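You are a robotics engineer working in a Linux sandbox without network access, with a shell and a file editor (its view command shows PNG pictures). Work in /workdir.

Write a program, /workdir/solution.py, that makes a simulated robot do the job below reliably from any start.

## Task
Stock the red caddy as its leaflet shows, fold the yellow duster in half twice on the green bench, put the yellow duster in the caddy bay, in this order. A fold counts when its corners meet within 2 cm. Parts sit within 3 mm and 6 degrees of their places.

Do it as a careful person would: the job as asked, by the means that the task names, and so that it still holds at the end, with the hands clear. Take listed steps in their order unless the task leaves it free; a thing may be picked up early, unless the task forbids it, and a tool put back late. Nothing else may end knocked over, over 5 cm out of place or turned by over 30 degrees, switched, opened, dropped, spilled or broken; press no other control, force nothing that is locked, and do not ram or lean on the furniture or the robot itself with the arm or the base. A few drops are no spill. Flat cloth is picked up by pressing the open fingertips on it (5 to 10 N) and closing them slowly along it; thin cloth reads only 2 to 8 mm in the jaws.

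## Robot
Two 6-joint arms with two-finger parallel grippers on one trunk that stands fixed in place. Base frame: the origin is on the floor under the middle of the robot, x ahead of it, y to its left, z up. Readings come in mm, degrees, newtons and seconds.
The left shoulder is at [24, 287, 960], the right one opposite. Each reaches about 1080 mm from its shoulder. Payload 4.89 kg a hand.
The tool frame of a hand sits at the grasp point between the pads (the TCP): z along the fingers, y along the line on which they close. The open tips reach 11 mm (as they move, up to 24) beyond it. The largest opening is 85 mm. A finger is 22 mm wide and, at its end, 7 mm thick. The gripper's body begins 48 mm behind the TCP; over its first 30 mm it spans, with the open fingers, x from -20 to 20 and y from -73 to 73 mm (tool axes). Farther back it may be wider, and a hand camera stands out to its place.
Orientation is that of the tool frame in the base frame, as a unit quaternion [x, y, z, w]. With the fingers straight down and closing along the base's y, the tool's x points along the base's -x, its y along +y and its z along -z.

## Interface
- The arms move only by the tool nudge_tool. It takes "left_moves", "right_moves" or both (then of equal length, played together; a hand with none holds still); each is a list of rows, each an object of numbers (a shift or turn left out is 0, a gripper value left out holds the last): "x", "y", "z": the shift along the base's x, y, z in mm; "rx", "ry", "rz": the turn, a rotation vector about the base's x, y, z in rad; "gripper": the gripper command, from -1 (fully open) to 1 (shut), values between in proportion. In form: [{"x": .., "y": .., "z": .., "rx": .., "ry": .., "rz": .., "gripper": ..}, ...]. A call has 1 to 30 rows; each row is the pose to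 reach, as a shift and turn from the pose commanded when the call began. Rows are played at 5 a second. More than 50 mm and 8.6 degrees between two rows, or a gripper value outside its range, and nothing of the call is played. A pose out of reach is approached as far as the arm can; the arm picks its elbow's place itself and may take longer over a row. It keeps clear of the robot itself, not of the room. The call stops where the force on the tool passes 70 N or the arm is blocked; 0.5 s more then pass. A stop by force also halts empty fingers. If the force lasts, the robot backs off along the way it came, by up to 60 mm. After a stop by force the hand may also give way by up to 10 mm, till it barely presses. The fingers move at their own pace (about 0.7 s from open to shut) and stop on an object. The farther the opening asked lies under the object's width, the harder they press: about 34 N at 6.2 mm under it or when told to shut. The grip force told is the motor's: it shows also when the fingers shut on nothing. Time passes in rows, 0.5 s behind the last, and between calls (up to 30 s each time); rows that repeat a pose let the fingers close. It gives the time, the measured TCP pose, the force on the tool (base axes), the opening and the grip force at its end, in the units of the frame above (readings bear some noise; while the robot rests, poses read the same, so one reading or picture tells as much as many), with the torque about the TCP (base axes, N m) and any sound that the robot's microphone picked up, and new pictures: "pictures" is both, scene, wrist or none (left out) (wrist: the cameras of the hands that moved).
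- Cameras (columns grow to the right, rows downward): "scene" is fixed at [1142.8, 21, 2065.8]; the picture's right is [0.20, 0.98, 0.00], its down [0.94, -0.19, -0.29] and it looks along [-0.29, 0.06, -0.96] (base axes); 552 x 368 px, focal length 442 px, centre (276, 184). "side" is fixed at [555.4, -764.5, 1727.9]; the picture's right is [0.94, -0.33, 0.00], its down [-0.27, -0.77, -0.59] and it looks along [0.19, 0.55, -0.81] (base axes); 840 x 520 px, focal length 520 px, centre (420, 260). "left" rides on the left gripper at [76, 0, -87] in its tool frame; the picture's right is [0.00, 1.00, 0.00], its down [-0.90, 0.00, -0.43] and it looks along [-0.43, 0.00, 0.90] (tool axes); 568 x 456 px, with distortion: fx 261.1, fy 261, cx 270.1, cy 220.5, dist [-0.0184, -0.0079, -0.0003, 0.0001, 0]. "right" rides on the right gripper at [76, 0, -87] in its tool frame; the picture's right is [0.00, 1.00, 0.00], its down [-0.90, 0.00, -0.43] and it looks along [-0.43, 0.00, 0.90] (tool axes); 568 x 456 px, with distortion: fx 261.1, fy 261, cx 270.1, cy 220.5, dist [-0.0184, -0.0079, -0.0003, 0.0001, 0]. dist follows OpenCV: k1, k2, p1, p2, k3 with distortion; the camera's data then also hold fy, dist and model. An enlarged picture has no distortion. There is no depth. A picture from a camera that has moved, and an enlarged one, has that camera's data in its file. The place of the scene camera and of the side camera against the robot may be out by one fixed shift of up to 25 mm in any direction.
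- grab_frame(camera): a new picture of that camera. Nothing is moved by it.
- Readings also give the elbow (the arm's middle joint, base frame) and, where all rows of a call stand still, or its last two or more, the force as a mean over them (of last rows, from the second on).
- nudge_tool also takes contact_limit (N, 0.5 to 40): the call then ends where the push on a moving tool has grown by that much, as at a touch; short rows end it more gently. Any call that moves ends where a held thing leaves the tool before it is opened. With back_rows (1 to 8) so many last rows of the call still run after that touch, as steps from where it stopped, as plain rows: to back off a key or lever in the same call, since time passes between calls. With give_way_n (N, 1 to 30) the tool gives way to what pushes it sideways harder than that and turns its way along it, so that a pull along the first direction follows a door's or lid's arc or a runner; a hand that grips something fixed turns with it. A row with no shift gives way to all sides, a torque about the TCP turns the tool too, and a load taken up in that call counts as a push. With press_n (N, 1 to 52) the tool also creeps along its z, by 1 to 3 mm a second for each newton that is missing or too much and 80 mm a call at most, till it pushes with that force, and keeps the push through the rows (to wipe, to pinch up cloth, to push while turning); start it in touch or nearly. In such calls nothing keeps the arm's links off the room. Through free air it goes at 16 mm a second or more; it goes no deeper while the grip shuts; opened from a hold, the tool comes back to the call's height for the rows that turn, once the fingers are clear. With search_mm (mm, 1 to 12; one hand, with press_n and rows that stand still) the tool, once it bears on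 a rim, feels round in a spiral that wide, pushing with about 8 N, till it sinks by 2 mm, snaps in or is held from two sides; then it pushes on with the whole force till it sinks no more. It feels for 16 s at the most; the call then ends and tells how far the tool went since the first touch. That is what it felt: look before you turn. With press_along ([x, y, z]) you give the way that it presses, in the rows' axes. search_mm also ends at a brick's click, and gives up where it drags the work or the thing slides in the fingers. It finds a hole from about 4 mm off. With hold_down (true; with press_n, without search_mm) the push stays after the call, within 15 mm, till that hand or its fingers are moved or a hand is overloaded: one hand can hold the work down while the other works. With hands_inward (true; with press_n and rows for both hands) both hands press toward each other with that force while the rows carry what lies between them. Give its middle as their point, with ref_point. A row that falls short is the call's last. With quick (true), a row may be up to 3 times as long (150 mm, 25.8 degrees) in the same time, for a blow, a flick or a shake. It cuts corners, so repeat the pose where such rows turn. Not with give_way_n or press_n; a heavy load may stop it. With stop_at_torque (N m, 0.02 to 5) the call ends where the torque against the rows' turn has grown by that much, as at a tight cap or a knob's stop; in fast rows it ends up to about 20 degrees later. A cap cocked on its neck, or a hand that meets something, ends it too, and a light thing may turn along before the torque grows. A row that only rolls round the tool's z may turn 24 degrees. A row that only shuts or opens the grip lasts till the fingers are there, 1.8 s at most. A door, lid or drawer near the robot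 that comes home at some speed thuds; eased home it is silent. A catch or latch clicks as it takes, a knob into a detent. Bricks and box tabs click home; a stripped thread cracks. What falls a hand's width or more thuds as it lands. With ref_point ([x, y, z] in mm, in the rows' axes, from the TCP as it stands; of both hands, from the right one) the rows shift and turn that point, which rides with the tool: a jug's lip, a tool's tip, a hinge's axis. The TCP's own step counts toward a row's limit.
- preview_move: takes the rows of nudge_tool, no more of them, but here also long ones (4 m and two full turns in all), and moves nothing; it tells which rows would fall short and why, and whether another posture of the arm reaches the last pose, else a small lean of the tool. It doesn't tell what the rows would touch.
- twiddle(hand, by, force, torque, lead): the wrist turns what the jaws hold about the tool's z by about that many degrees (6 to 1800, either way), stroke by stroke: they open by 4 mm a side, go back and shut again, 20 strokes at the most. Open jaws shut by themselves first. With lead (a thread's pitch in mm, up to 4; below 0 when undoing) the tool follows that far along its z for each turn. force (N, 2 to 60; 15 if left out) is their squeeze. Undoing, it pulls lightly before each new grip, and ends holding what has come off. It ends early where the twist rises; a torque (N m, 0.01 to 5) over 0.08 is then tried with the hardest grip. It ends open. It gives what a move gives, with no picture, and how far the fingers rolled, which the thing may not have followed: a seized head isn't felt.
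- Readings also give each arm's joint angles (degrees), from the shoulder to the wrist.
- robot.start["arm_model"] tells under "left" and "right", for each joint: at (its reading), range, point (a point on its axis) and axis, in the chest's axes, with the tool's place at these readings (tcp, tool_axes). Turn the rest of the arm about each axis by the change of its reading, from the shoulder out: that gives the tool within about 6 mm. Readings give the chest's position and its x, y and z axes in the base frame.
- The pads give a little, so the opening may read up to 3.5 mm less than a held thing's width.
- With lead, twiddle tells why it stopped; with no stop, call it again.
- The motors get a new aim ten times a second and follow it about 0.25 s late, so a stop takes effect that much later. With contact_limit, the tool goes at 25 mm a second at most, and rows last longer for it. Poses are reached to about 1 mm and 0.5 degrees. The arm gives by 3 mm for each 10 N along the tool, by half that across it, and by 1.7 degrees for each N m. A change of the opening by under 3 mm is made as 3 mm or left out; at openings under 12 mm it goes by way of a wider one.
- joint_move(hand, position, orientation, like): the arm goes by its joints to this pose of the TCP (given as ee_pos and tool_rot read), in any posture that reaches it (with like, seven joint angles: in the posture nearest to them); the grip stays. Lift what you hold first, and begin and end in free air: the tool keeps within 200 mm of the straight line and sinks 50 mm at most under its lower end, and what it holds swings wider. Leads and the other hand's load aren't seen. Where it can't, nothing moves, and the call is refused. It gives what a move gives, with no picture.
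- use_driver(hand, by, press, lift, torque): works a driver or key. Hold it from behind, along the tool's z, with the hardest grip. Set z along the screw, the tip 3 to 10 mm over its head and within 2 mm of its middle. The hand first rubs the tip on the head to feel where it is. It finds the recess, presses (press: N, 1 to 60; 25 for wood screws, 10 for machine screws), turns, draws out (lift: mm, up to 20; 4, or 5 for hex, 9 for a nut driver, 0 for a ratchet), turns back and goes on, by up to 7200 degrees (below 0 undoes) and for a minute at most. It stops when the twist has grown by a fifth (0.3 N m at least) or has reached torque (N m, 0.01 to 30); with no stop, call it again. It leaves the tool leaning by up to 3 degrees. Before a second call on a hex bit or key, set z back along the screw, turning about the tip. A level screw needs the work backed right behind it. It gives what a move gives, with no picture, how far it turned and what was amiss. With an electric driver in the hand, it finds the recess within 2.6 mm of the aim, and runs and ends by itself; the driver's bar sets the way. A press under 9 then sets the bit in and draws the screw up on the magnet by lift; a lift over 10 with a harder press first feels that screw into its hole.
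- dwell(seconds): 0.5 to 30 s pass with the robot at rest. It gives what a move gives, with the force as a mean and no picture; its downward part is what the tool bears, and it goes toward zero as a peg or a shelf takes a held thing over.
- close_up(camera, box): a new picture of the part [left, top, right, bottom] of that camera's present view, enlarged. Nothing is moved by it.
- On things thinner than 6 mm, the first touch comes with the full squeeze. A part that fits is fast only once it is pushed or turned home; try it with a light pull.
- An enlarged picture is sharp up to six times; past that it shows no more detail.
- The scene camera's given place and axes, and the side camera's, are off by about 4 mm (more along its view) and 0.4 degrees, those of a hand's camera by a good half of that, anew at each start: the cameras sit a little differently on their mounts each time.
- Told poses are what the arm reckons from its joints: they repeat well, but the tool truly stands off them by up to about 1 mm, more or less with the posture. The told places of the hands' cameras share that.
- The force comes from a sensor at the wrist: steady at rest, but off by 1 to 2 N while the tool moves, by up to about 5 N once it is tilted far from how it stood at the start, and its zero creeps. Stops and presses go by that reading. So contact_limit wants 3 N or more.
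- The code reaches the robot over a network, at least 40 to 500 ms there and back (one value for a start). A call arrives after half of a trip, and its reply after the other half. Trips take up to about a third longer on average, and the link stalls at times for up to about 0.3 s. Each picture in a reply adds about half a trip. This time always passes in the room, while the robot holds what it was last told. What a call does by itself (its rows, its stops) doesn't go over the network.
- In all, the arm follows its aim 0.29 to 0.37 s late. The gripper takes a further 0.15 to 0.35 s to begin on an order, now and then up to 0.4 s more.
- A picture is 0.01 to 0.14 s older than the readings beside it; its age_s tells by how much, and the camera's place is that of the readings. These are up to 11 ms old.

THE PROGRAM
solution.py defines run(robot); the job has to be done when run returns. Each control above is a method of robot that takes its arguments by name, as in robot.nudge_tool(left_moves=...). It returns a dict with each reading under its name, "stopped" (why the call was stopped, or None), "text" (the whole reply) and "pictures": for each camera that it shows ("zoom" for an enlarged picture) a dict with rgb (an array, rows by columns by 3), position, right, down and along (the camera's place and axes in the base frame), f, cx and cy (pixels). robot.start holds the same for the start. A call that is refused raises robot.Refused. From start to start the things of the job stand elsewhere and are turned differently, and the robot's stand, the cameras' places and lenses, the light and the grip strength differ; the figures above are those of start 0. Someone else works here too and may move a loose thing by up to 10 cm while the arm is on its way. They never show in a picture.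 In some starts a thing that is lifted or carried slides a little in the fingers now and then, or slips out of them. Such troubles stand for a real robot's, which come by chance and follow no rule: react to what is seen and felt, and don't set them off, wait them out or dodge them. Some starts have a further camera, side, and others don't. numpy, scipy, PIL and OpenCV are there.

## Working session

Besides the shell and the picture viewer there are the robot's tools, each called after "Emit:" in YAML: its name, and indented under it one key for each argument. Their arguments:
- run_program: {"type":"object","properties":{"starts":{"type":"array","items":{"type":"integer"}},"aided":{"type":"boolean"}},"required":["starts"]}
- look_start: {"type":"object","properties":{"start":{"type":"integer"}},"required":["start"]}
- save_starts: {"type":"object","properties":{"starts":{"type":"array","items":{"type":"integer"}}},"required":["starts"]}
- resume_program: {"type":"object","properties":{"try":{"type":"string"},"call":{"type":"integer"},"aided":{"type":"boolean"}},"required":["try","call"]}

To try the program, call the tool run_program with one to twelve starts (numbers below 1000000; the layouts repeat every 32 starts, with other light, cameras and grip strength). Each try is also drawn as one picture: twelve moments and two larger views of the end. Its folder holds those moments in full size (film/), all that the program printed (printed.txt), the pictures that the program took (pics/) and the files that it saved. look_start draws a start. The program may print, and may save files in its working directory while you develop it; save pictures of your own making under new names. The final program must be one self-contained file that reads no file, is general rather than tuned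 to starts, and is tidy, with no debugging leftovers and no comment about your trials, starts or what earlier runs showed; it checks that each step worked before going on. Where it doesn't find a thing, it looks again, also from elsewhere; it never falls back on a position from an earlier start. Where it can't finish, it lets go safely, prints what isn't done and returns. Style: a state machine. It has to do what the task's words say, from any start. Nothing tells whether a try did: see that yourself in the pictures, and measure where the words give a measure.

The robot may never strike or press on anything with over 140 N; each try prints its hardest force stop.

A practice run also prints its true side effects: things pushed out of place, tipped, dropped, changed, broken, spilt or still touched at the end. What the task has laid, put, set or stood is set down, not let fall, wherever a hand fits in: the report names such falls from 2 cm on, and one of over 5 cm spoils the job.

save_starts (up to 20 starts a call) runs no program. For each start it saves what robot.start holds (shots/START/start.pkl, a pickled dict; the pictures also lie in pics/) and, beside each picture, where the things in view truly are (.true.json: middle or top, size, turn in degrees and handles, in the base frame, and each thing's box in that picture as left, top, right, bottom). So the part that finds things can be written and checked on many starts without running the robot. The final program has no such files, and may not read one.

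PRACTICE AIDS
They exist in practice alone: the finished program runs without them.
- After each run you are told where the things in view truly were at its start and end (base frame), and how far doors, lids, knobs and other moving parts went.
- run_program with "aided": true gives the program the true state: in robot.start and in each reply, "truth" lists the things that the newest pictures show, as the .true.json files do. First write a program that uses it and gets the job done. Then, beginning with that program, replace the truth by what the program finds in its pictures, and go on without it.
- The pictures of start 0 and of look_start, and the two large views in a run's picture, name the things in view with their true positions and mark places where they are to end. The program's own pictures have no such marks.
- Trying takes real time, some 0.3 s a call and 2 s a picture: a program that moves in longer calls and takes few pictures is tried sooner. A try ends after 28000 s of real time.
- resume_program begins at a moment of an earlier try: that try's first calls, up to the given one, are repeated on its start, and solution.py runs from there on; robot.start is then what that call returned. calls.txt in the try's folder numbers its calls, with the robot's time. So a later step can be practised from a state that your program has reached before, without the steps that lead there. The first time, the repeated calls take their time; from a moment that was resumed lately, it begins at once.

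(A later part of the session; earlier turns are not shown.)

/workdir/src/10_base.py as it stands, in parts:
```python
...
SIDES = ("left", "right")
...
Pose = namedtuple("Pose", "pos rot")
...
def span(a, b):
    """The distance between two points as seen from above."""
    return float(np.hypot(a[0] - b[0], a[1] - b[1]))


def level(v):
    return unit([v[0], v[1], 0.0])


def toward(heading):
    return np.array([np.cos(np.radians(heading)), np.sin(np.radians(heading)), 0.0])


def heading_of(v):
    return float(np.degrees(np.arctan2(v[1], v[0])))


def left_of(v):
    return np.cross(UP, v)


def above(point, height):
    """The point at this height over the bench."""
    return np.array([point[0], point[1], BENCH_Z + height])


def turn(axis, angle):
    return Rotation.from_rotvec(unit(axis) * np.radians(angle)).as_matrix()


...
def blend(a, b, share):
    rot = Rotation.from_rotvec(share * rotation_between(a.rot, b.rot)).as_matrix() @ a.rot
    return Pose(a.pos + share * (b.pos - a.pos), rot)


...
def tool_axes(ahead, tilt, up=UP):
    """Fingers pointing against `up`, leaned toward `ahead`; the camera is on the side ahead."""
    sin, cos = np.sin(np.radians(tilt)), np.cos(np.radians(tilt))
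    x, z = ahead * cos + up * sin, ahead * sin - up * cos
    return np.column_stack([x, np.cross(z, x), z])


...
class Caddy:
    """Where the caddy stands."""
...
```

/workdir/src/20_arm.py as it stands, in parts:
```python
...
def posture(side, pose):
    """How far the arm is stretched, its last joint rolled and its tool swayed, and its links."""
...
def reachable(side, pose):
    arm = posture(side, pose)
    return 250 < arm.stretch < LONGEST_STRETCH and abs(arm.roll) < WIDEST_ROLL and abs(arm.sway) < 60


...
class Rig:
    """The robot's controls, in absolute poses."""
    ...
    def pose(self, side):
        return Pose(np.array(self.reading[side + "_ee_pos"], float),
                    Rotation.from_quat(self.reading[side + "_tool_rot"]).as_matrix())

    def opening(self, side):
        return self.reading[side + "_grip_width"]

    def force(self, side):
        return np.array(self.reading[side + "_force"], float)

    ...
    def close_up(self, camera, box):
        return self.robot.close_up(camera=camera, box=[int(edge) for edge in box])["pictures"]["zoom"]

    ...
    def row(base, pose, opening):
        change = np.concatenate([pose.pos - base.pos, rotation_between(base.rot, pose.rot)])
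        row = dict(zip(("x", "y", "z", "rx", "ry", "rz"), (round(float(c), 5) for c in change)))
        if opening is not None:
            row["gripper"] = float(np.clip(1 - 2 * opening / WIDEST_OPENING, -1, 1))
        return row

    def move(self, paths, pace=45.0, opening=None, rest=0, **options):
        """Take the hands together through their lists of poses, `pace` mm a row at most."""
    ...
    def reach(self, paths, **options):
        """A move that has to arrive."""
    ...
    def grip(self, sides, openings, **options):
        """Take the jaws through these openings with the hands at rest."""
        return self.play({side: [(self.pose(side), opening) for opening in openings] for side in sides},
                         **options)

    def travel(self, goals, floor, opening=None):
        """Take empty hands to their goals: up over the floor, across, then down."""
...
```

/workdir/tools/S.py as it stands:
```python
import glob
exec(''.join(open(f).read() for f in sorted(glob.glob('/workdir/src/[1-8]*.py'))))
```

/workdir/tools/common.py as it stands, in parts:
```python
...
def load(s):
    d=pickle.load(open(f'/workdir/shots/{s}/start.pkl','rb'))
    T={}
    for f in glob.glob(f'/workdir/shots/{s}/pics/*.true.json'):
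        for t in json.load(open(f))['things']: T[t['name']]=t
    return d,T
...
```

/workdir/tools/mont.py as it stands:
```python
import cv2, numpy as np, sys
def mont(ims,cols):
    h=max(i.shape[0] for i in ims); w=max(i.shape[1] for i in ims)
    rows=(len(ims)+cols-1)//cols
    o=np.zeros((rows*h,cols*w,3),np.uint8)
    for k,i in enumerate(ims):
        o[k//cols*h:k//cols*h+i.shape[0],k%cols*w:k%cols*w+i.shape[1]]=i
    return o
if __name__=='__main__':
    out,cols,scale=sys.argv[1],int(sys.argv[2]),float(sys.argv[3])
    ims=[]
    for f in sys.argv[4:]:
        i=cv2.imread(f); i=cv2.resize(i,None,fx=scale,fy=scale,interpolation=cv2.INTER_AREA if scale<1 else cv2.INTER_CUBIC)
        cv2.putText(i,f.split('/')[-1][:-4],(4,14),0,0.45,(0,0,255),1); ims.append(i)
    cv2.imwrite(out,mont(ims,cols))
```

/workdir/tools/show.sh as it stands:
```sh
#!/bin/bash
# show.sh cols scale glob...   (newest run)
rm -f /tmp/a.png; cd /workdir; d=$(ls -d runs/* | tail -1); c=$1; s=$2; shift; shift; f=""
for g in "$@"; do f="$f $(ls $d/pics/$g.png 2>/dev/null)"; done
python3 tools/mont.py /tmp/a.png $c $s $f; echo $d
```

Emit:
run_program:
  starts: [7,19,10]
  aided: true

```text
start 7: the program ran to its end; ended at 191 s after 105 calls; force stops 0; side effects: none; picture: runs/012_start7/film.png
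truly, at the start (base frame, mm): oil dropper middle [682.0, -394.0, 791.0], turned 53.0 degrees; thread locker middle [803.0, -400.0, 775.0], turned -12.0 degrees; grease pot middle [644.0, -156.0, 767.0], turned -156.0 degrees; sealant stick middle [668.0, -246.0, 777.0], turned -62.0 degrees; leak tester middle [710.0, 5.0, 787.0], turned -36.0 degrees; graphite puffer middle [632.0, -39.0, 778.0], turned 117.0 degrees; yellow duster middle [828.0, 277.0, 742.0], its own corners [[671.0, 399.0, 741.0], [690.0, 140.0, 741.0], [984.0, 139.0, 741.0], [964.0, 434.0, 741.0]], 94% lying open; green bench top [946.0, 110.0, 740.0], turned -90.0 degrees; caddy bay top [823.0, -190.0, 744.0], turned -90.0 degrees
truly, at the end (base frame, mm): oil dropper middle [964.0, -65.0, 795.0], turned 76.0 degrees; thread locker middle [964.0, -110.0, 779.0], turned 52.0 degrees; grease pot middle [965.0, -160.0, 771.0], turned 28.0 degrees; sealant stick middle [965.0, -213.0, 781.0], turned -102.0 degrees; leak tester middle [964.0, -263.0, 791.0], turned -20.0 degrees; graphite puffer middle [964.0, -316.0, 782.0], turned -44.0 degrees; yellow duster middle [828.0, 277.0, 742.0], its own corners [[671.0, 399.0, 741.0], [690.0, 140.0, 741.0], [984.0, 139.0, 741.0], [964.0, 434.0, 741.0]], 94% lying open; green bench top [946.0, 110.0, 740.0], turned -90.0 degrees; caddy bay top [823.0, -190.0, 744.0], turned -90.0 degrees
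oil dropper right Grasp(tilt=30, height=48, depth=6.0) err [ 0.4  0.9 -0.1] [-0.2 -0.1 -0.6] w 34.0 32.2 [-0.6  2.2  0.9] [682.0, -394.0, 791.0] [ 682. -394.  740.]
  over None w 34.0 [0.1 1.1 0.3] [964.0, -65.0, 826.0] 1 [964. -65. 744.] [0.1 0.1 0. ] [ 0.6 -0.1 -0.2]
  down stopped in row 9 (right hand): the force [ 0.5 -0.3 -0.5] [0.7 1.6 1.5] [965.0, -66.0, 795.0] 0
  end [964.0, -65.0, 795.0] 0 36.1
thread locker right Grasp(tilt=30, height=45, depth=6.0) err [0.4 0.8 0.3] [-0.3  0.   0.1] w 18.9 34.0 [-0.2  2.4  0.6] [803.0, -400.0, 775.0] [ 803. -400.  740.]
  over None w 18.9 [1.3 0.6 0.4] [964.0, -109.0, 808.0] 0 [ 964. -110.  744.] [ 0.2  0.  -0.3] [-0.3 -0.   0.3]
  down stopped in row 9 (right hand): the force [-0.2  0.1  0.3] [1.7 0.3 0.9] [964.0, -110.0, 779.0] 1
  end [964.0, -110.0, 779.0] 0 61.5
grease pot right Grasp(tilt=30, height=46, depth=6.0) err [-0.  -0.1  0.8] [ 0.4 -0.1 -0.3] w 47.1 32.7 [-1.4 -1.1 -1.3] [644.0, -157.0, 767.0] [ 644.  -156.   739.5]
  over None w 47.1 [ 0.4  1.3 -0.2] [965.0, -160.0, 802.0] 1 [ 964.  -160.3  744. ] [ 0.1  0.1 -0.2] [ 0.2 -0.   0.1]
  down None [-0.2 -0.6 -0.4] [0.1 1.4 3.9] [965.0, -160.0, 772.0] 0
  end [965.0, -160.0, 771.0] 0 88.8
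sealant stick right Grasp(tilt=30, height=64, depth=6.0) err [ 0.3  0.3 -0.1] [ 0.1  0.1 -0.1] w 23.9 33.1 [-0.2  2.6  0.6] [668.0, -246.0, 778.0] [ 668.  -246.   739.5]
  over None w 23.9 [-1.3  1.7 -0.7] [964.0, -213.0, 812.0] 1 [ 964. -213.  744.] [0.1 0.1 0.2] [ 0.1 -0.2  0. ]
  down None [ 0.4  0.2 -0.3] [-2.1  1.2  4.8] [965.0, -213.0, 781.0] 0
  end [965.0, -213.0, 781.0] 0 120.3
leak tester right Grasp(tilt=30, height=52, depth=6.0) err [ 0.2 -0.4 -0.6] [ 0.2 -0.7 -0.2] w 39.6 31.7 [0.6 1.8 1.2] [710.0, 4.0, 787.0] [710.   5. 740.]
  over None w 39.6 [ 0.7  1.2 -0.7] [964.0, -262.0, 821.0] 1 [ 964. -263.  744.] [-0.3  0.8  0.4] [0.1 0.2 0.1]
  down stopped in row 9 (right hand): the force [0.2 0.2 0.4] [1.3 1.6 2.2] [964.0, -263.0, 791.0] 0
  end [964.0, -263.0, 791.0] 0 156.4
graphite puffer right Grasp(tilt=30, height=58, depth=6.0) err [ 0.2 -0.6 -0.3] [0.1 0.2 0. ] w 28.8 32.6 [-0.7 -0.2 -1.2] [632.0, -39.0, 778.0] [632. -39. 740.]
  over None w 28.8 [ 0.9  0.5 -0.3] [964.0, -316.0, 812.0] 1 [ 964. -316.  744.] [ 0.1 -0.2  0.1] [ 0.2 -0.4 -0. ]
  down stopped in row 9 (right hand): the force [0.  0.1 0. ] [0.8 0.8 1.6] [964.0, -316.0, 782.0] 0
  end [964.0, -316.0, 782.0] 0 186.6

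start 19: the program crashed; ended at 135 s after 82 calls; force stops 0; side effects: none; picture: runs/012_start19/film.png
truly, at the start (base frame, mm): oil dropper middle [697.0, -193.0, 791.0], turned -112.0 degrees; thread locker middle [747.0, 105.0, 775.0], turned 57.0 degrees; grease pot middle [734.0, -391.0, 767.0], turned 100.0 degrees; sealant stick middle [698.0, -127.0, 777.0], turned 109.0 degrees; leak tester middle [857.0, 99.0, 787.0], turned 91.0 degrees; graphite puffer middle [727.0, -79.0, 778.0], turned 12.0 degrees; yellow duster middle [884.0, 300.0, 742.0], its own corners [[702.0, 380.0, 741.0], [783.0, 134.0, 741.0], [1069.0, 204.0, 741.0], [978.0, 486.0, 741.0]], 94% lying open; green bench top [996.0, 160.0, 740.0], turned -90.0 degrees; caddy bay top [873.0, -140.0, 744.0], turned -90.0 degrees
truly, at the end (base frame, mm): oil dropper middle [1070.0, -45.0, 795.0], turned -110.0 degrees; thread locker middle [1066.0, -89.0, 779.0], turned 76.0 degrees; grease pot middle [1061.0, -139.0, 771.0], turned 129.0 degrees; sealant stick middle [1056.0, -191.0, 781.0], turned 143.0 degrees; leak tester middle [936.0, -185.0, 764.0], turned 12.0 degrees; graphite puffer middle [727.0, -79.0, 778.0], turned 12.0 degrees; yellow duster middle [884.0, 300.0, 742.0], its own corners [[702.0, 380.0, 741.0], [783.0, 134.0, 741.0], [1069.0, 204.0, 741.0], [978.0, 486.0, 741.0]], 94% lying open; green bench top [996.0, 160.0, 740.0], turned -90.0 degrees; caddy bay top [918.0, -156.0, 744.0], turned -95.0 degrees; red caddy middle [951.0, -159.0, 753.0], turned -95.0 degrees; caddy leaflet middle [1206.0, -106.0, 873.0], turned -88.0 degrees
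oil dropper right Grasp(tilt=42, height=52, depth=6.0) err [ 0.5 -0.2  0. ] [0.4 1.  0. ] w 33.5 41.2 [ 1.1 -1.4  1.1] [697.0, -192.0, 791.0] [ 697. -193.  740.]
  over None w 33.5 [ 1.  -1.1  0.4] [1014.0, -15.0, 825.0] 0 [1014.  -15.  744.] [ 0.2  0.6 -0.2] [0.  0.1 0. ]
  down stopped in row 9 (right hand): the force [ 0.1 -0.7  0.3] [ 1.6 -1.3  2.4] [1014.0, -16.0, 795.0] 0
  end [1014.0, -16.0, 795.0] 0 35.7
thread locker right Grasp(tilt=42, height=45, depth=6.0) err [0.1 0.1 0.4] [0.1 0.2 0.1] w 18.3 42.1 [ 1.  -0.6  1.4] [747.0, 105.0, 775.0] [747. 105. 740.]
  over None w 18.3 [ 0.7 -0.4  1.1] [1014.0, -60.0, 808.0] 0 [1014.  -60.  744.] [ 0.1 -0.1 -0.2] [ 0.2  0.1 -0.2]
  down stopped in row 9 (right hand): the force [0.3 0.1 0.3] [ 1.1 -0.2  2.6] [1014.0, -60.0, 779.0] 0
  end [1014.0, -60.0, 779.0] 0 61.5
grease pot right Grasp(tilt=36, height=46, depth=6.0) err [ 0.4 -0.1  0. ] [0.4 0.1 0.1] w 47.2 40.3 [ 1.2 -1.2  3.9] [734.0, -391.0, 767.0] [ 734.  -391.   739.5]
  over None w 47.2 [ 0.8 -0.9  0.3] [1014.0, -110.0, 802.0] 0 [1014.  -110.3  744. ] [-0.3  0.9  0.5] [-0.   0.   0.1]
  down None [ 0.5 -0.   0.2] [1.1 1.5 5.6] [1014.0, -111.0, 772.0] 1
  end [1014.0, -111.0, 771.0] 0 89.7
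sealant stick right Grasp(tilt=42, height=64, depth=6.0) err [ 0.2 -0.1  0.4] [-0.2 -0.1 -0.1] w 23.8 40.6 [ 0.8 -1.   1.6] [698.0, -127.0, 777.0] [ 698.  -127.   739.5]
  over None w 23.8 [ 0.4 -0.6  0.9] [1014.0, -163.0, 812.0] 1 [1014. -163.  744.] [-0.2 -0.   0.2] [-0.4  0.3 -0.3]
  down None [ 0.1  0.4 -0.4] [ 0.2 -0.3  4.8] [1014.0, -163.0, 781.0] 0
  end [1014.0, -163.0, 781.0] 0 113.2
leak tester right Grasp(tilt=30, height=52, depth=6.0) err [0.2 0.2 0.4] [0.5 0.3 0.6] w 40.2 40.3 [ 0.9 -0.5  1.2] [858.0, 99.0, 787.0] [857.  99. 740.]
Traceback (most recent call last):
  File "solution.py", line 544, in run
    rig.settle(s,route[-1]); look(s,'over '+b.name)
    ~~~~~~~~~~^^^^^^^^^^^^^
  File "solution.py", line 364, in settle
    self.reach({side: [goal]}, pace=10.0, rest=1)
    ~~~~~~~~~~^^^^^^^^^^^^^^^^^^^^^^^^^^^^^^^^^^^
  File "solution.py", line 354, in reach
    raise Setback(stop)
<run_path>.Setback: stopped in row 2 (right hand): the held thing left the tool; the commanded pose is now the measured one

start 10: the program crashed; ended at 27 s after 13 calls; force stops 0; side effects: caddy oil is still touched; picture: runs/012_start10/film.png
truly, at the start (base frame, mm): oil dropper middle [650.0, -168.0, 791.0], turned -102.0 degrees; thread locker middle [719.0, 102.0, 775.0], turned 103.0 degrees; grease pot middle [650.0, -72.0, 767.0], turned -100.0 degrees; sealant stick middle [773.0, -341.0, 777.0], turned -165.0 degrees; leak tester middle [641.0, 123.0, 787.0], turned -80.0 degrees; graphite puffer middle [811.0, 146.0, 778.0], turned 82.0 degrees; yellow duster middle [804.0, 351.0, 742.0], its own corners [[620.0, 426.0, 741.0], [708.0, 182.0, 741.0], [992.0, 260.0, 741.0], [893.0, 539.0, 741.0]], 94% lying open; green bench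 top [946.0, 210.0, 740.0], turned -90.0 degrees; caddy bay top [823.0, -90.0, 744.0], turned -90.0 degrees
truly, at the end (base frame, mm): oil dropper middle [784.0, -82.0, 827.0], turned -92.0 degrees; thread locker middle [719.0, 102.0, 775.0], turned 103.0 degrees; grease pot middle [650.0, -72.0, 767.0], turned -100.0 degrees; sealant stick middle [773.0, -341.0, 777.0], turned -165.0 degrees; leak tester middle [641.0, 123.0, 787.0], turned -80.0 degrees; graphite puffer middle [811.0, 146.0, 778.0], turned 82.0 degrees; yellow duster middle [804.0, 351.0, 742.0], its own corners [[620.0, 426.0, 741.0], [708.0, 182.0, 741.0], [992.0, 260.0, 741.0], [893.0, 539.0, 741.0]], 94% lying open; green bench top [946.0, 210.0, 740.0], turned -90.0 degrees; caddy bay top [823.0, -90.0, 744.0], turned -90.0 degrees; red caddy middle [856.0, -90.0, 753.0], turned -90.0 degrees; caddy leaflet middle [1149.0, -106.0, 873.0], turned -92.0 degrees
oil dropper left Grasp(tilt=30, height=48, depth=6.0) err [ 0.1 -0.3  0.6] [-0.4  0.6  0.4] w 33.6 22.6 [ 2.9 -0.5 -0.2] [650.0, -168.0, 791.0] [ 650. -168.  740.]
Traceback (most recent call last):
  File "solution.py", line 544, in run
    rig.settle(s,route[-1]); look(s,'over '+b.name)
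    ~~~~~~~~~~^^^^^^^^^^^^^
  File "solution.py", line 364, in settle
    self.reach({side: [goal]}, pace=10.0, rest=1)
    ~~~~~~~~~~^^^^^^^^^^^^^^^^^^^^^^^^^^^^^^^^^^^
  File "solution.py", line 357, in reach
    raise Setback(f"the {side} hand fell short")
<run_path>.Setback: the left hand fell short
```

```bash
cd /workdir; ls runs/01[2-4]*
```

```text
runs/012_start10:
calls.txt
film
film.png
log.json
pics
printed.txt
solution.py

runs/012_start19:
calls.txt
film
film.png
log.json
pics
printed.txt
solution.py

runs/012_start7:
calls.txt
film
film.png
log.json
pics
printed.txt
solution.py
```

```bash
cd /workdir; tail -12 runs/012_start19/calls.txt; python3 - <<'E'
import json
for e in json.load(open('runs/012_start19/log.json')):
    t={x['name']:x for x in e['truth'] or []}
    print(e['tag'],t.get('caddy bay',{}).get('top'),t.get('red caddy',{}).get('centre'),t.get('oil dropper',{}).get('centre'),[round(x) for x in e['pose']['right'][0]])
E
rm -f /tmp/a.png; python3 tools/mont.py /tmp/a.png 4 0.6 $(ls runs/012_start19/pics/*right.png | tail -4) runs/012_start19/film/{08,09,10,11}* runs/012_start10/film/{09,11}* $(ls runs/012_start7/pics/*right.png | sed -n '2p;5p')
```

```text
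71 113.3 s grab_frame
72 116.5 s nudge_tool
73 116.6 s grab_frame
74 118.5 s nudge_tool
75 119.8 s nudge_tool
76 121.0 s nudge_tool
77 122.3 s nudge_tool
78 125.5 s nudge_tool
79 125.6 s grab_frame
80 128.6 s nudge_tool
81 134.0 s nudge_tool
82 135.2 s nudge_tool
start [873.0, -140.0, 744.0] None [697.0, -193.0, 791.0] [520, -210, 1062]
survey [873.0, -140.0, 744.0] [906.0, -140.0, 753.0] [697.0, -193.0, 791.0] [787, -158, 1069]
hover oil dropper [873.0, -140.0, 744.0] [906.0, -140.0, 753.0] [697.0, -193.0, 791.0] [693, -195, 886]
grasp oil dropper [873.0, -140.0, 744.0] [906.0, -140.0, 753.0] [697.0, -192.0, 791.0] [694, -194, 797]
over oil dropper [873.0, -140.0, 744.0] [906.0, -140.0, 753.0] [1014.0, -15.0, 825.0] [1011, -17, 830]
in oil dropper [873.0, -140.0, 744.0] [906.0, -140.0, 753.0] [1014.0, -16.0, 795.0] [1011, -18, 801]
after oil dropper [873.0, -140.0, 744.0] [906.0, -140.0, 753.0] [1014.0, -16.0, 795.0] [1010, -18, 890]
hover thread locker [873.0, -140.0, 744.0] [906.0, -140.0, 753.0] [1014.0, -16.0, 795.0] [744, 103, 855]
grasp thread locker [873.0, -140.0, 744.0] [906.0, -140.0, 753.0] [1014.0, -16.0, 795.0] [744, 102, 790]
over thread locker [873.0, -140.0, 744.0] [906.0, -140.0, 753.0] [1014.0, -16.0, 795.0] [1012, -64, 823]
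in thread locker [873.0, -140.0, 744.0] [906.0, -140.0, 753.0] [1014.0, -16.0, 795.0] [1012, -63, 794]
after thread locker [873.0, -140.0, 744.0] [906.0, -140.0, 753.0] [1014.0, -16.0, 795.0] [1012, -64, 858]
hover grease pot [873.0, -140.0, 744.0] [906.0, -140.0, 753.0] [1014.0, -16.0, 795.0] [731, -392, 840]
grasp grease pot [873.0, -140.0, 744.0] [906.0, -140.0, 753.0] [1014.0, -16.0, 795.0] [731, -392, 791]
over grease pot [873.0, -140.0, 744.0] [906.0, -140.0, 753.0] [1014.0, -16.0, 795.0] [1012, -112, 825]
in grease pot [873.0, -140.0, 744.0] [906.0, -140.0, 753.0] [1014.0, -16.0, 795.0] [1012, -113, 795]
after grease pot [873.0, -140.0, 744.0] [906.0, -140.0, 753.0] [1014.0, -16.0, 795.0] [1012, -114, 840]
hover sealant stick [873.0, -140.0, 744.0] [906.0, -140.0, 753.0] [1014.0, -16.0, 795.0] [695, -129, 859]
grasp sealant stick [873.0, -140.0, 744.0] [906.0, -140.0, 753.0] [1014.0, -16.0, 795.0] [694, -129, 808]
over sealant stick [873.0, -140.0, 744.0] [906.0, -140.0, 753.0] [1014.0, -16.0, 795.0] [1012, -167, 843]
in sealant stick [873.0, -140.0, 744.0] [906.0, -140.0, 753.0] [1014.0, -16.0, 795.0] [1013, -166, 812]
after sealant stick [873.0, -140.0, 744.0] [906.0, -140.0, 753.0] [1014.0, -16.0, 795.0] [1013, -168, 861]
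hover leak tester [873.0, -140.0, 744.0] [906.0, -140.0, 753.0] [1014.0, -16.0, 795.0] [855, 97, 878]
grasp leak tester [873.0, -140.0, 744.0] [906.0, -140.0, 753.0] [1014.0, -16.0, 795.0] [855, 96, 797]
```

View /tmp/a.png

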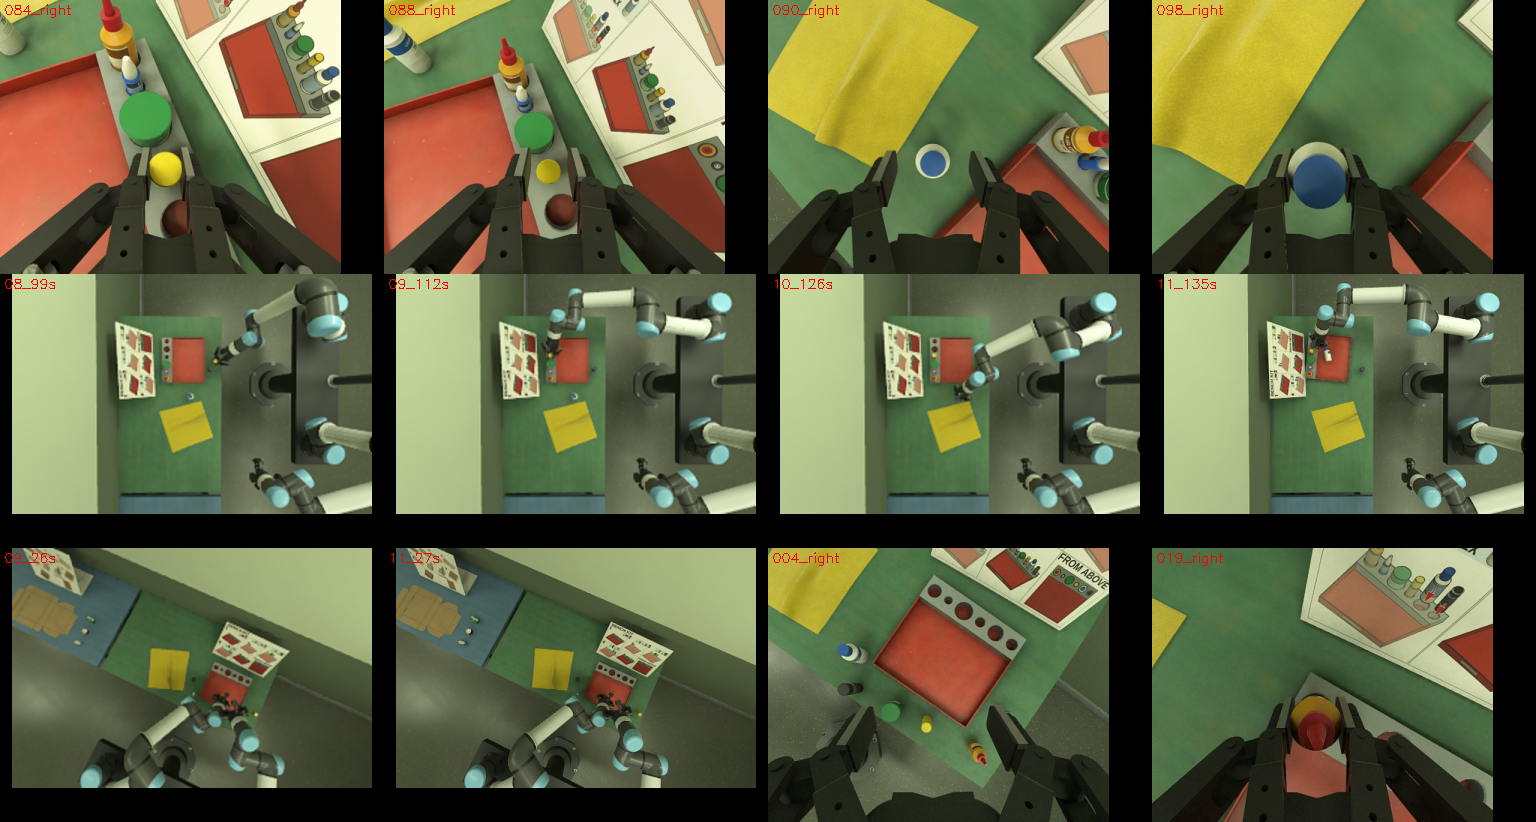

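```bash
cd /workdir; cat > exp/a2.py <<'E'
def run(robot):
    r=robot.start; print(r['stopped']); print({k:v for k,v in r.items() if k.startswith('right') or 'sound' in k}); print(r['text'][:300])
    for c in ('right','scene'):
        r=robot.grab_frame(camera=c); print([(t['name'],t.get('centre',t.get('top')),t.get('tilt')) for t in r['truth']])
    robot.dwell(seconds=3)
    r=robot.grab_frame(camera='right'); print([(t['name'],t.get('centre',t.get('top')),t.get('tilt')) for t in r['truth']])
E
./mk exp/a2.py
```

```text
(no output)
```

Emit:
resume_program:
  try: "012_start19"
  call: 80
  aided: true

```text
start 19: the program ran to its end; ended at 133 s after 4 calls; force stops 0; side effects: caddy leak is still touched; picture: runs/013_start19/film.png
truly, at the start (base frame, mm): oil dropper middle [697.0, -193.0, 791.0], turned -112.0 degrees; thread locker middle [747.0, 105.0, 775.0], turned 57.0 degrees; grease pot middle [734.0, -391.0, 767.0], turned 100.0 degrees; sealant stick middle [698.0, -127.0, 777.0], turned 109.0 degrees; leak tester middle [857.0, 99.0, 787.0], turned 91.0 degrees; graphite puffer middle [727.0, -79.0, 778.0], turned 12.0 degrees; yellow duster middle [884.0, 300.0, 742.0], its own corners [[702.0, 380.0, 741.0], [783.0, 134.0, 741.0], [1069.0, 204.0, 741.0], [978.0, 486.0, 741.0]], 94% lying open; green bench top [996.0, 160.0, 740.0], turned -90.0 degrees; caddy bay top [873.0, -140.0, 744.0], turned -90.0 degrees
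truly, at the end (base frame, mm): oil dropper middle [1014.0, -16.0, 795.0], turned -105.0 degrees; thread locker middle [1014.0, -60.0, 779.0], turned 73.0 degrees; grease pot middle [1014.0, -111.0, 771.0], turned 136.0 degrees; sealant stick middle [1014.0, -163.0, 781.0], turned 148.0 degrees; leak tester middle [918.0, 2.0, 795.0], turned 123.0 degrees; graphite puffer middle [727.0, -79.0, 778.0], turned 12.0 degrees; yellow duster middle [884.0, 300.0, 742.0], its own corners [[702.0, 380.0, 741.0], [783.0, 134.0, 741.0], [1069.0, 204.0, 741.0], [978.0, 486.0, 741.0]], 94% lying open; green bench top [996.0, 160.0, 740.0], turned -90.0 degrees; caddy bay top [873.0, -140.0, 744.0], turned -90.0 degrees; red caddy middle [906.0, -140.0, 753.0], turned -90.0 degrees; caddy leaflet middle [1201.0, -105.0, 873.0], turned -87.0 degrees
stopped in row 11 (right hand): the held thing left the tool; the commanded pose is now the measured one
{'right_ee_pos': [896.1, -33.1, 834.6], 'right_tool_rot': [0.864, 0.431, 0.231, -0.119], 'right_force': [0.4, 1.6, 1.5], 'right_wrist_torque': [0.01, 0.2, 0.11], 'right_grip_width': 26.5, 'right_grip_force': 42.6, 'right_joint angles': [11.3, 58.9, 0.0, 57.7, 139.7, 70.2, 142.3], 'right_elbow': [415.0, -342.0, 1180.0], "right joints allow a turn about the tool's z of": [30.0, -310.0]}
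clock: 128.6
left_ee_pos: [519.7, 480.5, 1049.9]
left_tool_rot: [0.0, 1.0, -0.001, 0.0]
left_force: [0.0, 0.7, 0.1]
left_wrist_torque: [-0.08, 0.0, 0.0]
left_grip_width: 85.0
left_grip_force: 0.0
left_joint angles: [-24.3, -5.0, 0.0, 108.5, 103.5, 90.0, -24.3]
left_elbow: [29.0, 398.0, 1383.1]
right
[('oil dropper', [1014.0, -16.0, 795.0], 0), ('thread locker', [1014.0, -60.0, 779.0], 0), ('grease pot', [1014.0, -111.0, 771.0], 0), ('sealant stick', [1014.0, -163.0, 781.0], 0), ('leak tester', [918.0, 1.0, 795.0], 61), ('graphite puffer', [727.0, -79.0, 778.0], 0), ('yellow duster', [884.0, 300.0, 742.0], None), ('green bench', [996.0, 160.0, 740.0], None), ('caddy bay', [873.0, -140.0, 744.0], None), ('red caddy', [906.0, -140.0, 753.0], 0), ('caddy leaflet', [1201.0, -105.0, 873.0], 0)]
[('oil dropper', [1014.0, -16.0, 795.0], 0), ('thread locker', [1014.0, -60.0, 779.0], 0), ('grease pot', [1014.0, -111.0, 771.0], 0), ('sealant stick', [1014.0, -163.0, 781.0], 0), ('leak tester', [918.0, 1.0, 795.0], 61), ('graphite puffer', [727.0, -79.0, 778.0], 0), ('yellow duster', [884.0, 300.0, 742.0], None), ('green bench', [996.0, 160.0, 740.0], None), ('caddy bay', [873.0, -140.0, 744.0], None), ('red caddy', [906.0, -140.0, 753.0], 0), ('caddy leaflet', [1201.0, -105.0, 873.0], 0)]
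[('oil dropper', [1014.0, -16.0, 795.0], 0), ('thread locker', [1014.0, -60.0, 779.0], 0), ('grease pot', [1014.0, -111.0, 771.0], 0), ('sealant stick', [1014.0, -163.0, 781.0], 0), ('leak tester', [918.0, 2.0, 795.0], 60), ('graphite puffer', [727.0, -79.0, 778.0], 0), ('yellow duster', [884.0, 300.0, 742.0], None), ('green bench', [996.0, 160.0, 740.0], None), ('caddy bay', [873.0, -140.0, 744.0], None), ('red caddy', [906.0, -140.0, 753.0], 0), ('caddy leaflet', [1201.0, -105.0, 873.0], 0)]
```

```bash
cd /workdir; cat > exp/a3.py <<'E'
def run(robot):
    rig=Rig(robot); M=np.array([760,90,800.])
    rig.travel({'left':Pose(M+[0,170,60],tool_axes(toward(100),0)),'right':Pose(M+[-60,-170,60],tool_axes(toward(-80),0))},850,opening=45)
    def ok(hd,sep,tilt,dl=0,dr=0):
        d=toward(hd); mv={}
        for s,g,e in (('left',1,dl),('right',-1,dr)):
            rot=tool_axes(toward(heading_of(g*d)+e),0); rot=turn(left_of(g*d),tilt)@rot
            far=Pose(M+g*d*170+[0,0,24]-24*rot[:,2]-[0,0,48],rot); near=Pose(M+g*d*sep/2+[0,0,24]-24*rot[:,2]-[0,0,48],rot)
            mv[s+'_moves']=[rig.row(rig.pose(s),p,None) for p in (blend(rig.pose(s),far,.5),far,blend(far,near,.5),near)]
        return robot.preview_move(**mv)['text']
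    for hd in (100,125,145,170,70,45):
        for tilt in (0,6,12):
            res=[(sep,ok(hd,sep,tilt)) for sep in (110,125,140)]
            print(hd,tilt,[(s,'ok' if 'every row' in t else 'NO') for s,t in res],res[0][1][:150].replace('\n',' ') if tilt==0 else '')
E
./mk exp/a3.py
```

```text
(no output)
```

Emit:
resume_program:
  try: "012_start7"
  call: 105
  aided: true

```text
start 7: the program ran to its end; ended at 206 s after 55 calls; force stops 0; side effects: none; picture: runs/014_start7/film.png
truly, at the start (base frame, mm): oil dropper middle [682.0, -394.0, 791.0], turned 53.0 degrees; thread locker middle [803.0, -400.0, 775.0], turned -12.0 degrees; grease pot middle [644.0, -156.0, 767.0], turned -156.0 degrees; sealant stick middle [668.0, -246.0, 777.0], turned -62.0 degrees; leak tester middle [710.0, 5.0, 787.0], turned -36.0 degrees; graphite puffer middle [632.0, -39.0, 778.0], turned 117.0 degrees; yellow duster middle [828.0, 277.0, 742.0], its own corners [[671.0, 399.0, 741.0], [690.0, 140.0, 741.0], [984.0, 139.0, 741.0], [964.0, 434.0, 741.0]], 94% lying open; green bench top [946.0, 110.0, 740.0], turned -90.0 degrees; caddy bay top [823.0, -190.0, 744.0], turned -90.0 degrees
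truly, at the end (base frame, mm): oil dropper middle [964.0, -65.0, 795.0], turned 76.0 degrees; thread locker middle [964.0, -110.0, 779.0], turned 52.0 degrees; grease pot middle [965.0, -160.0, 771.0], turned 28.0 degrees; sealant stick middle [965.0, -213.0, 781.0], turned -102.0 degrees; leak tester middle [964.0, -263.0, 791.0], turned -20.0 degrees; graphite puffer middle [964.0, -316.0, 782.0], turned -44.0 degrees; yellow duster middle [828.0, 277.0, 742.0], its own corners [[671.0, 399.0, 741.0], [690.0, 140.0, 741.0], [984.0, 139.0, 741.0], [964.0, 434.0, 741.0]], 94% lying open; green bench top [946.0, 110.0, 740.0], turned -90.0 degrees; caddy bay top [823.0, -190.0, 744.0], turned -90.0 degrees; red caddy middle [856.0, -190.0, 753.0], turned -90.0 degrees
100 0 [(110, 'ok'), (125, 'ok'), (140, 'ok')] every row is in reach
100 6 [(110, 'ok'), (125, 'ok'), (140, 'ok')] 
100 12 [(110, 'ok'), (125, 'ok'), (140, 'ok')] 
125 0 [(110, 'ok'), (125, 'ok'), (140, 'ok')] every row is in reach
125 6 [(110, 'ok'), (125, 'ok'), (140, 'ok')] 
125 12 [(110, 'ok'), (125, 'ok'), (140, 'ok')] 
145 0 [(110, 'NO'), (125, 'NO'), (140, 'NO')] right hand would fall short: row 2 (row 2: joint 3 at its end (1 is at the shoulder); short by 13.0 mm and 3.0 degrees; another posture of the arm rea
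145 6 [(110, 'NO'), (125, 'NO'), (140, 'NO')] 
145 12 [(110, 'NO'), (125, 'NO'), (140, 'NO')] 
170 0 [(110, 'NO'), (125, 'NO'), (140, 'NO')] left hand would fall short: row 4 (row 4: the arm would meet the other arm; short by 11.0 mm and 0.0 degrees; another posture of the arm reaches the l
170 6 [(110, 'NO'), (125, 'NO'), (140, 'NO')] 
170 12 [(110, 'NO'), (125, 'NO'), (140, 'NO')] 
70 0 [(110, 'ok'), (125, 'ok'), (140, 'ok')] every row is in reach
70 6 [(110, 'ok'), (125, 'ok'), (140, 'ok')] 
70 12 [(110, 'ok'), (125, 'ok'), (140, 'ok')] 
45 0 [(110, 'ok'), (125, 'ok'), (140, 'ok')] every row is in reach
45 6 [(110, 'ok'), (125, 'ok'), (140, 'ok')] 
45 12 [(110, 'ok'), (125, 'ok'), (140, 'ok')]
```

```bash
cd /workdir/tools; cat > t1.py <<'E'
from S import *
def pts(s,p): return np.vstack([np.linspace(a,b,15) for a,b in posture(s,p).links])
M=np.array([760,90,776.])
for hd in (0,20,45,100,125,135,145,155,170):
    o=[]
    for sep in (110,121,130):
        d=toward(hd); L=Pose(M+d*sep/2,tool_axes(d,0)); R=Pose(M-d*sep/2,tool_axes(-d,0))
        o.append(round(np.linalg.norm(pts('left',L)[:,None]-pts('right',R),axis=2).min()))
    print(hd,o,round(posture('left',L).roll),round(posture('right',R).roll),round(posture('right',R).stretch))
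E
python3 t1.py
cd ..; cat > exp/clib.py <<'E'
np.set_printoptions(precision=1, suppress=True, linewidth=200)
A=np.array
def prj(p,X):
    d=np.asarray(X,float)-p['position']
    z=d@p['along']; x=d@p['right']/z; y=d@p['down']/z
    return np.stack([p['cx']+p['f']*x,p['cy']+p['f']*y],-1)
class X:
    def __init__(s,robot):
        s.r=robot; s.rig=Rig(robot); s.T={}; s.cams={}; s.look('scene')
        s.cad=Caddy(*s.T['caddy bay']['top'][:2],0); s.edge=s.T['green bench']['top'][0]-340
    def see(s,r):
        for t in r.get('truth') or []: s.T[t['name']]=t
        return r
    def look(s,c):
        s.cams[c]=s.see(s.r.grab_frame(camera=c))['pictures'][c]; return s.cams[c]
    def zoom(s,cam,P,half):
        p=s.cams[cam] if cam in ('scene','side') and cam in s.cams else s.look(cam)
        c=prj(p,P); H,W=p['rgb'].shape[:2]; hw=half*p['f']/np.linalg.norm(A(P)-p['position']); hh=hw*H/W
        c=np.clip(c,[hw,hh],[W-hw,H-hh])
        return s.see(s.r.close_up(camera=cam,box=[int(c[0]-hw),int(c[1]-hh),int(c[0]+hw),int(c[1]+hh)]))['pictures']['zoom']
    def cor(s,tag='',cam='left'):
        if cam: s.look(cam)
        t=s.T['yellow duster']; c=A(t['own_corners'])
        D=lambda i,j: round(float(np.linalg.norm(c[i]-c[j])))
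        print(tag,c.astype(int).tolist(),'top',t['top_z'],'| 03:',D(0,3),'12:',D(1,2),'01:',D(0,1),'23:',D(2,3),'02:',D(0,2),'13:',D(1,3),'open',t['lies_open'],'w',s.rig.opening('left'),s.rig.opening('right'),'t',s.rig.reading['clock'])
        return c
    def pinch(s,P,R,w,n=7,rows=10):
        rig=s.rig
        rig.travel({h:Pose(above(P[h],60),R[h]) for h in P},790,opening=w)
        rig.reach({h:[Pose(above(P[h],33),R[h])] for h in P})
        rig.grip(list(P),[w]*5,press_n=n)
        print('  touch',[(rig.pose(h).pos,rig.force(h)[2]) for h in P])
        st=rig.grip(list(P),list(np.linspace(w,0,rows))+[0,0],press_n=n)
        print('  pinched',[(rig.opening(h),rig.reading[h+'_grip_force']) for h in P],st)
    def pair(s,M,hd,z,W,lean=0,inward=0):
        u=toward(hd); o={}
        for h,g in (('left',1),('right',-1)):
            R=turn(left_of(u),lean)@tool_axes(g*left_of(u),-inward)
            o[h]=Pose(above(A(M[:2])+g*W/2*left_of(u)[:2],z)-24*R[:,2],R)
        return o
    def go(s,ps,**k):
        for p in ps:
            for h in p:
                if not reachable(h,p[h]): print('   !! reach',h,p[h].pos,posture(h,p[h])[:3])
        st=s.rig.move({h:[p[h] for p in ps] for h in ps[0]},**k)
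        if st: print('   stop',st)
E
cat > exp/c1.py <<'E'
def run(robot):
    x=X(robot); rig=x.rig; c=x.cor('start',None)
    uL=level(c[3]-c[0]); uR=level(c[2]-c[1]); a,ins,w=16,13,42
    P={'left':c[0]+uL*a-left_of(uL)*ins,'right':c[1]+uR*a+left_of(uR)*ins}
    R={'left':tool_axes(left_of(uL),0),'right':tool_axes(-left_of(uR),0)}
    rig.travel({h:Pose(above(P[h],150),R[h]) for h in P},870,opening=w)
    x.pinch(P,R,w)
    W=296-2*ins-2; M=(P['left']+P['right'])/2; hd=heading_of(left_of(P['right']-P['left']))
    x.go([x.pair(M,hd,25,span(P['left'],P['right'])),x.pair(M,hd,50,W)],pace=12); x.cor('lifted')
    H=-38; u=toward(H); v=left_of(u)
    B=A([x.edge+150,x.cad.origin[1]+150+45,0]); T=B+v*148
    x.go([x.pair(M+[40,0,0],hd,130,W),x.pair(T-u*150,H,160,W),x.pair(T-u*220,H,70,W)],pace=20); c=x.cor('dragged'); x.look('right'); x.zoom('scene',above(T-u*100,0),260)
    v=level(c[3]-c[2]); u=-left_of(v); hd=heading_of(u); T=(c[2]+c[3])/2; print(hd,T)
    x.go([x.pair(T-u*150,hd,135,W),x.pair(T-u*80,hd,80,W)],pace=15); x.cor('mid'); x.look('right')
    x.go([x.pair(T-u*15,hd,18,W)],pace=10); x.cor('over'); x.look('right'); print([rig.pose(h).pos for h in P])
    rig.grip(SIDES,[10,20,30,40,40]); x.cor('open'); x.look('right')
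    x.go([x.pair(T-u*15,hd,160,W)],pace=25); x.cor('up'); x.look('right')
E
./mk exp/clib.py exp/c1.py
```

```text
0 [27, 30, 32] 166 29 706
20 [60, 66, 70] 147 8 695
45 [92, 101, 108] 124 -19 693
100 [110, 121, 130] 69 -77 731
125 [108, 118, 127] 43 -102 759
135 [103, 112, 121] 32 -112 770
145 [94, 103, 111] 22 -122 781
155 [83, 91, 98] 11 -131 791
170 [63, 69, 74] -6 -145 805
```

Emit:
resume_program:
  try: "012_start7"
  call: 105
  aided: true

```text
start 7: the program ran to its end; ended at 232 s after 24 calls; force stops 0; side effects: none; picture: runs/015_start7/film.png
truly, at the start (base frame, mm): oil dropper middle [682.0, -394.0, 791.0], turned 53.0 degrees; thread locker middle [803.0, -400.0, 775.0], turned -12.0 degrees; grease pot middle [644.0, -156.0, 767.0], turned -156.0 degrees; sealant stick middle [668.0, -246.0, 777.0], turned -62.0 degrees; leak tester middle [710.0, 5.0, 787.0], turned -36.0 degrees; graphite puffer middle [632.0, -39.0, 778.0], turned 117.0 degrees; yellow duster middle [828.0, 277.0, 742.0], its own corners [[671.0, 399.0, 741.0], [690.0, 140.0, 741.0], [984.0, 139.0, 741.0], [964.0, 434.0, 741.0]], 94% lying open; green bench top [946.0, 110.0, 740.0], turned -90.0 degrees; caddy bay top [823.0, -190.0, 744.0], turned -90.0 degrees
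truly, at the end (base frame, mm): oil dropper middle [964.0, -65.0, 795.0], turned 76.0 degrees; thread locker middle [964.0, -110.0, 779.0], turned 52.0 degrees; grease pot middle [965.0, -160.0, 771.0], turned 28.0 degrees; sealant stick middle [965.0, -213.0, 781.0], turned -102.0 degrees; leak tester middle [964.0, -263.0, 791.0], turned -20.0 degrees; graphite puffer middle [964.0, -316.0, 782.0], turned -44.0 degrees; yellow duster middle [785.0, 214.0, 743.0], its own corners [[851.0, 350.0, 754.0], [795.0, 62.0, 746.0], [812.0, 56.0, 741.0], [876.0, 345.0, 741.0]], 46% lying open; green bench top [946.0, 110.0, 740.0], turned -90.0 degrees; caddy bay top [823.0, -190.0, 744.0], turned -90.0 degrees; red caddy middle [856.0, -190.0, 753.0], turned -90.0 degrees
start [[671, 399, 741], [690, 140, 741], [984, 139, 741], [964, 434, 741]] top 770.0 | 03: 295 12: 294 01: 260 23: 296 02: 407 13: 402 open 0.94 w 85.1 36.3 t 190.9
  touch [(array([689. , 388. , 763.3]), np.float64(7.4)), (array([707.6, 153.2, 762.5]), np.float64(7.7))]
  pinched [(4.4, 4.1), (3.2, 7.7)] None
lifted [[685, 420, 788], [708, 125, 786], [962, 146, 741], [938, 438, 741]] top 800.0 | 03: 258 12: 259 01: 296 23: 293 02: 392 13: 391 open 0.86 w 2.3 2.8 t 212.8
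dragged [[765, 377, 812], [585, 144, 810], [813, 56, 741], [875, 345, 741]] top 824.0 | 03: 135 12: 254 01: 294 23: 296 02: 332 13: 360 open 0.64 w 2.3 2.8 t 217.4
-12.108295777023137 [844.  200.5 741. ]
mid [[797, 364, 821], [735, 76, 820], [812, 56, 741], [875, 345, 741]] top 834.0 | 03: 113 12: 112 01: 295 23: 296 02: 319 13: 313 open 0.49 w 2.3 2.8 t 221.8
over [[860, 351, 760], [799, 62, 758], [812, 56, 741], [876, 345, 741]] top 772.0 | 03: 26 12: 22 01: 295 23: 296 02: 299 13: 294 open 0.45 w 2.3 2.8 t 225.1
[array([857.3, 334.5, 782. ]), array([801.4,  72.3, 781.9])]
open [[851, 350, 754], [795, 62, 746], [812, 56, 741], [876, 345, 741]] top 757.0 | 03: 29 12: 19 01: 294 23: 296 02: 297 13: 294 open 0.46 w 40.5 39.6 t 228.8
up [[851, 350, 754], [795, 62, 746], [812, 56, 741], [876, 345, 741]] top 757.0 | 03: 29 12: 19 01: 294 23: 296 02: 297 13: 294 open 0.46 w 40.5 39.6 t 231.3
```

```bash
cd /workdir; tools/show.sh 6 0.45 '1*left' '1*right' '*zoom'
```

```text
runs/015_start7
```

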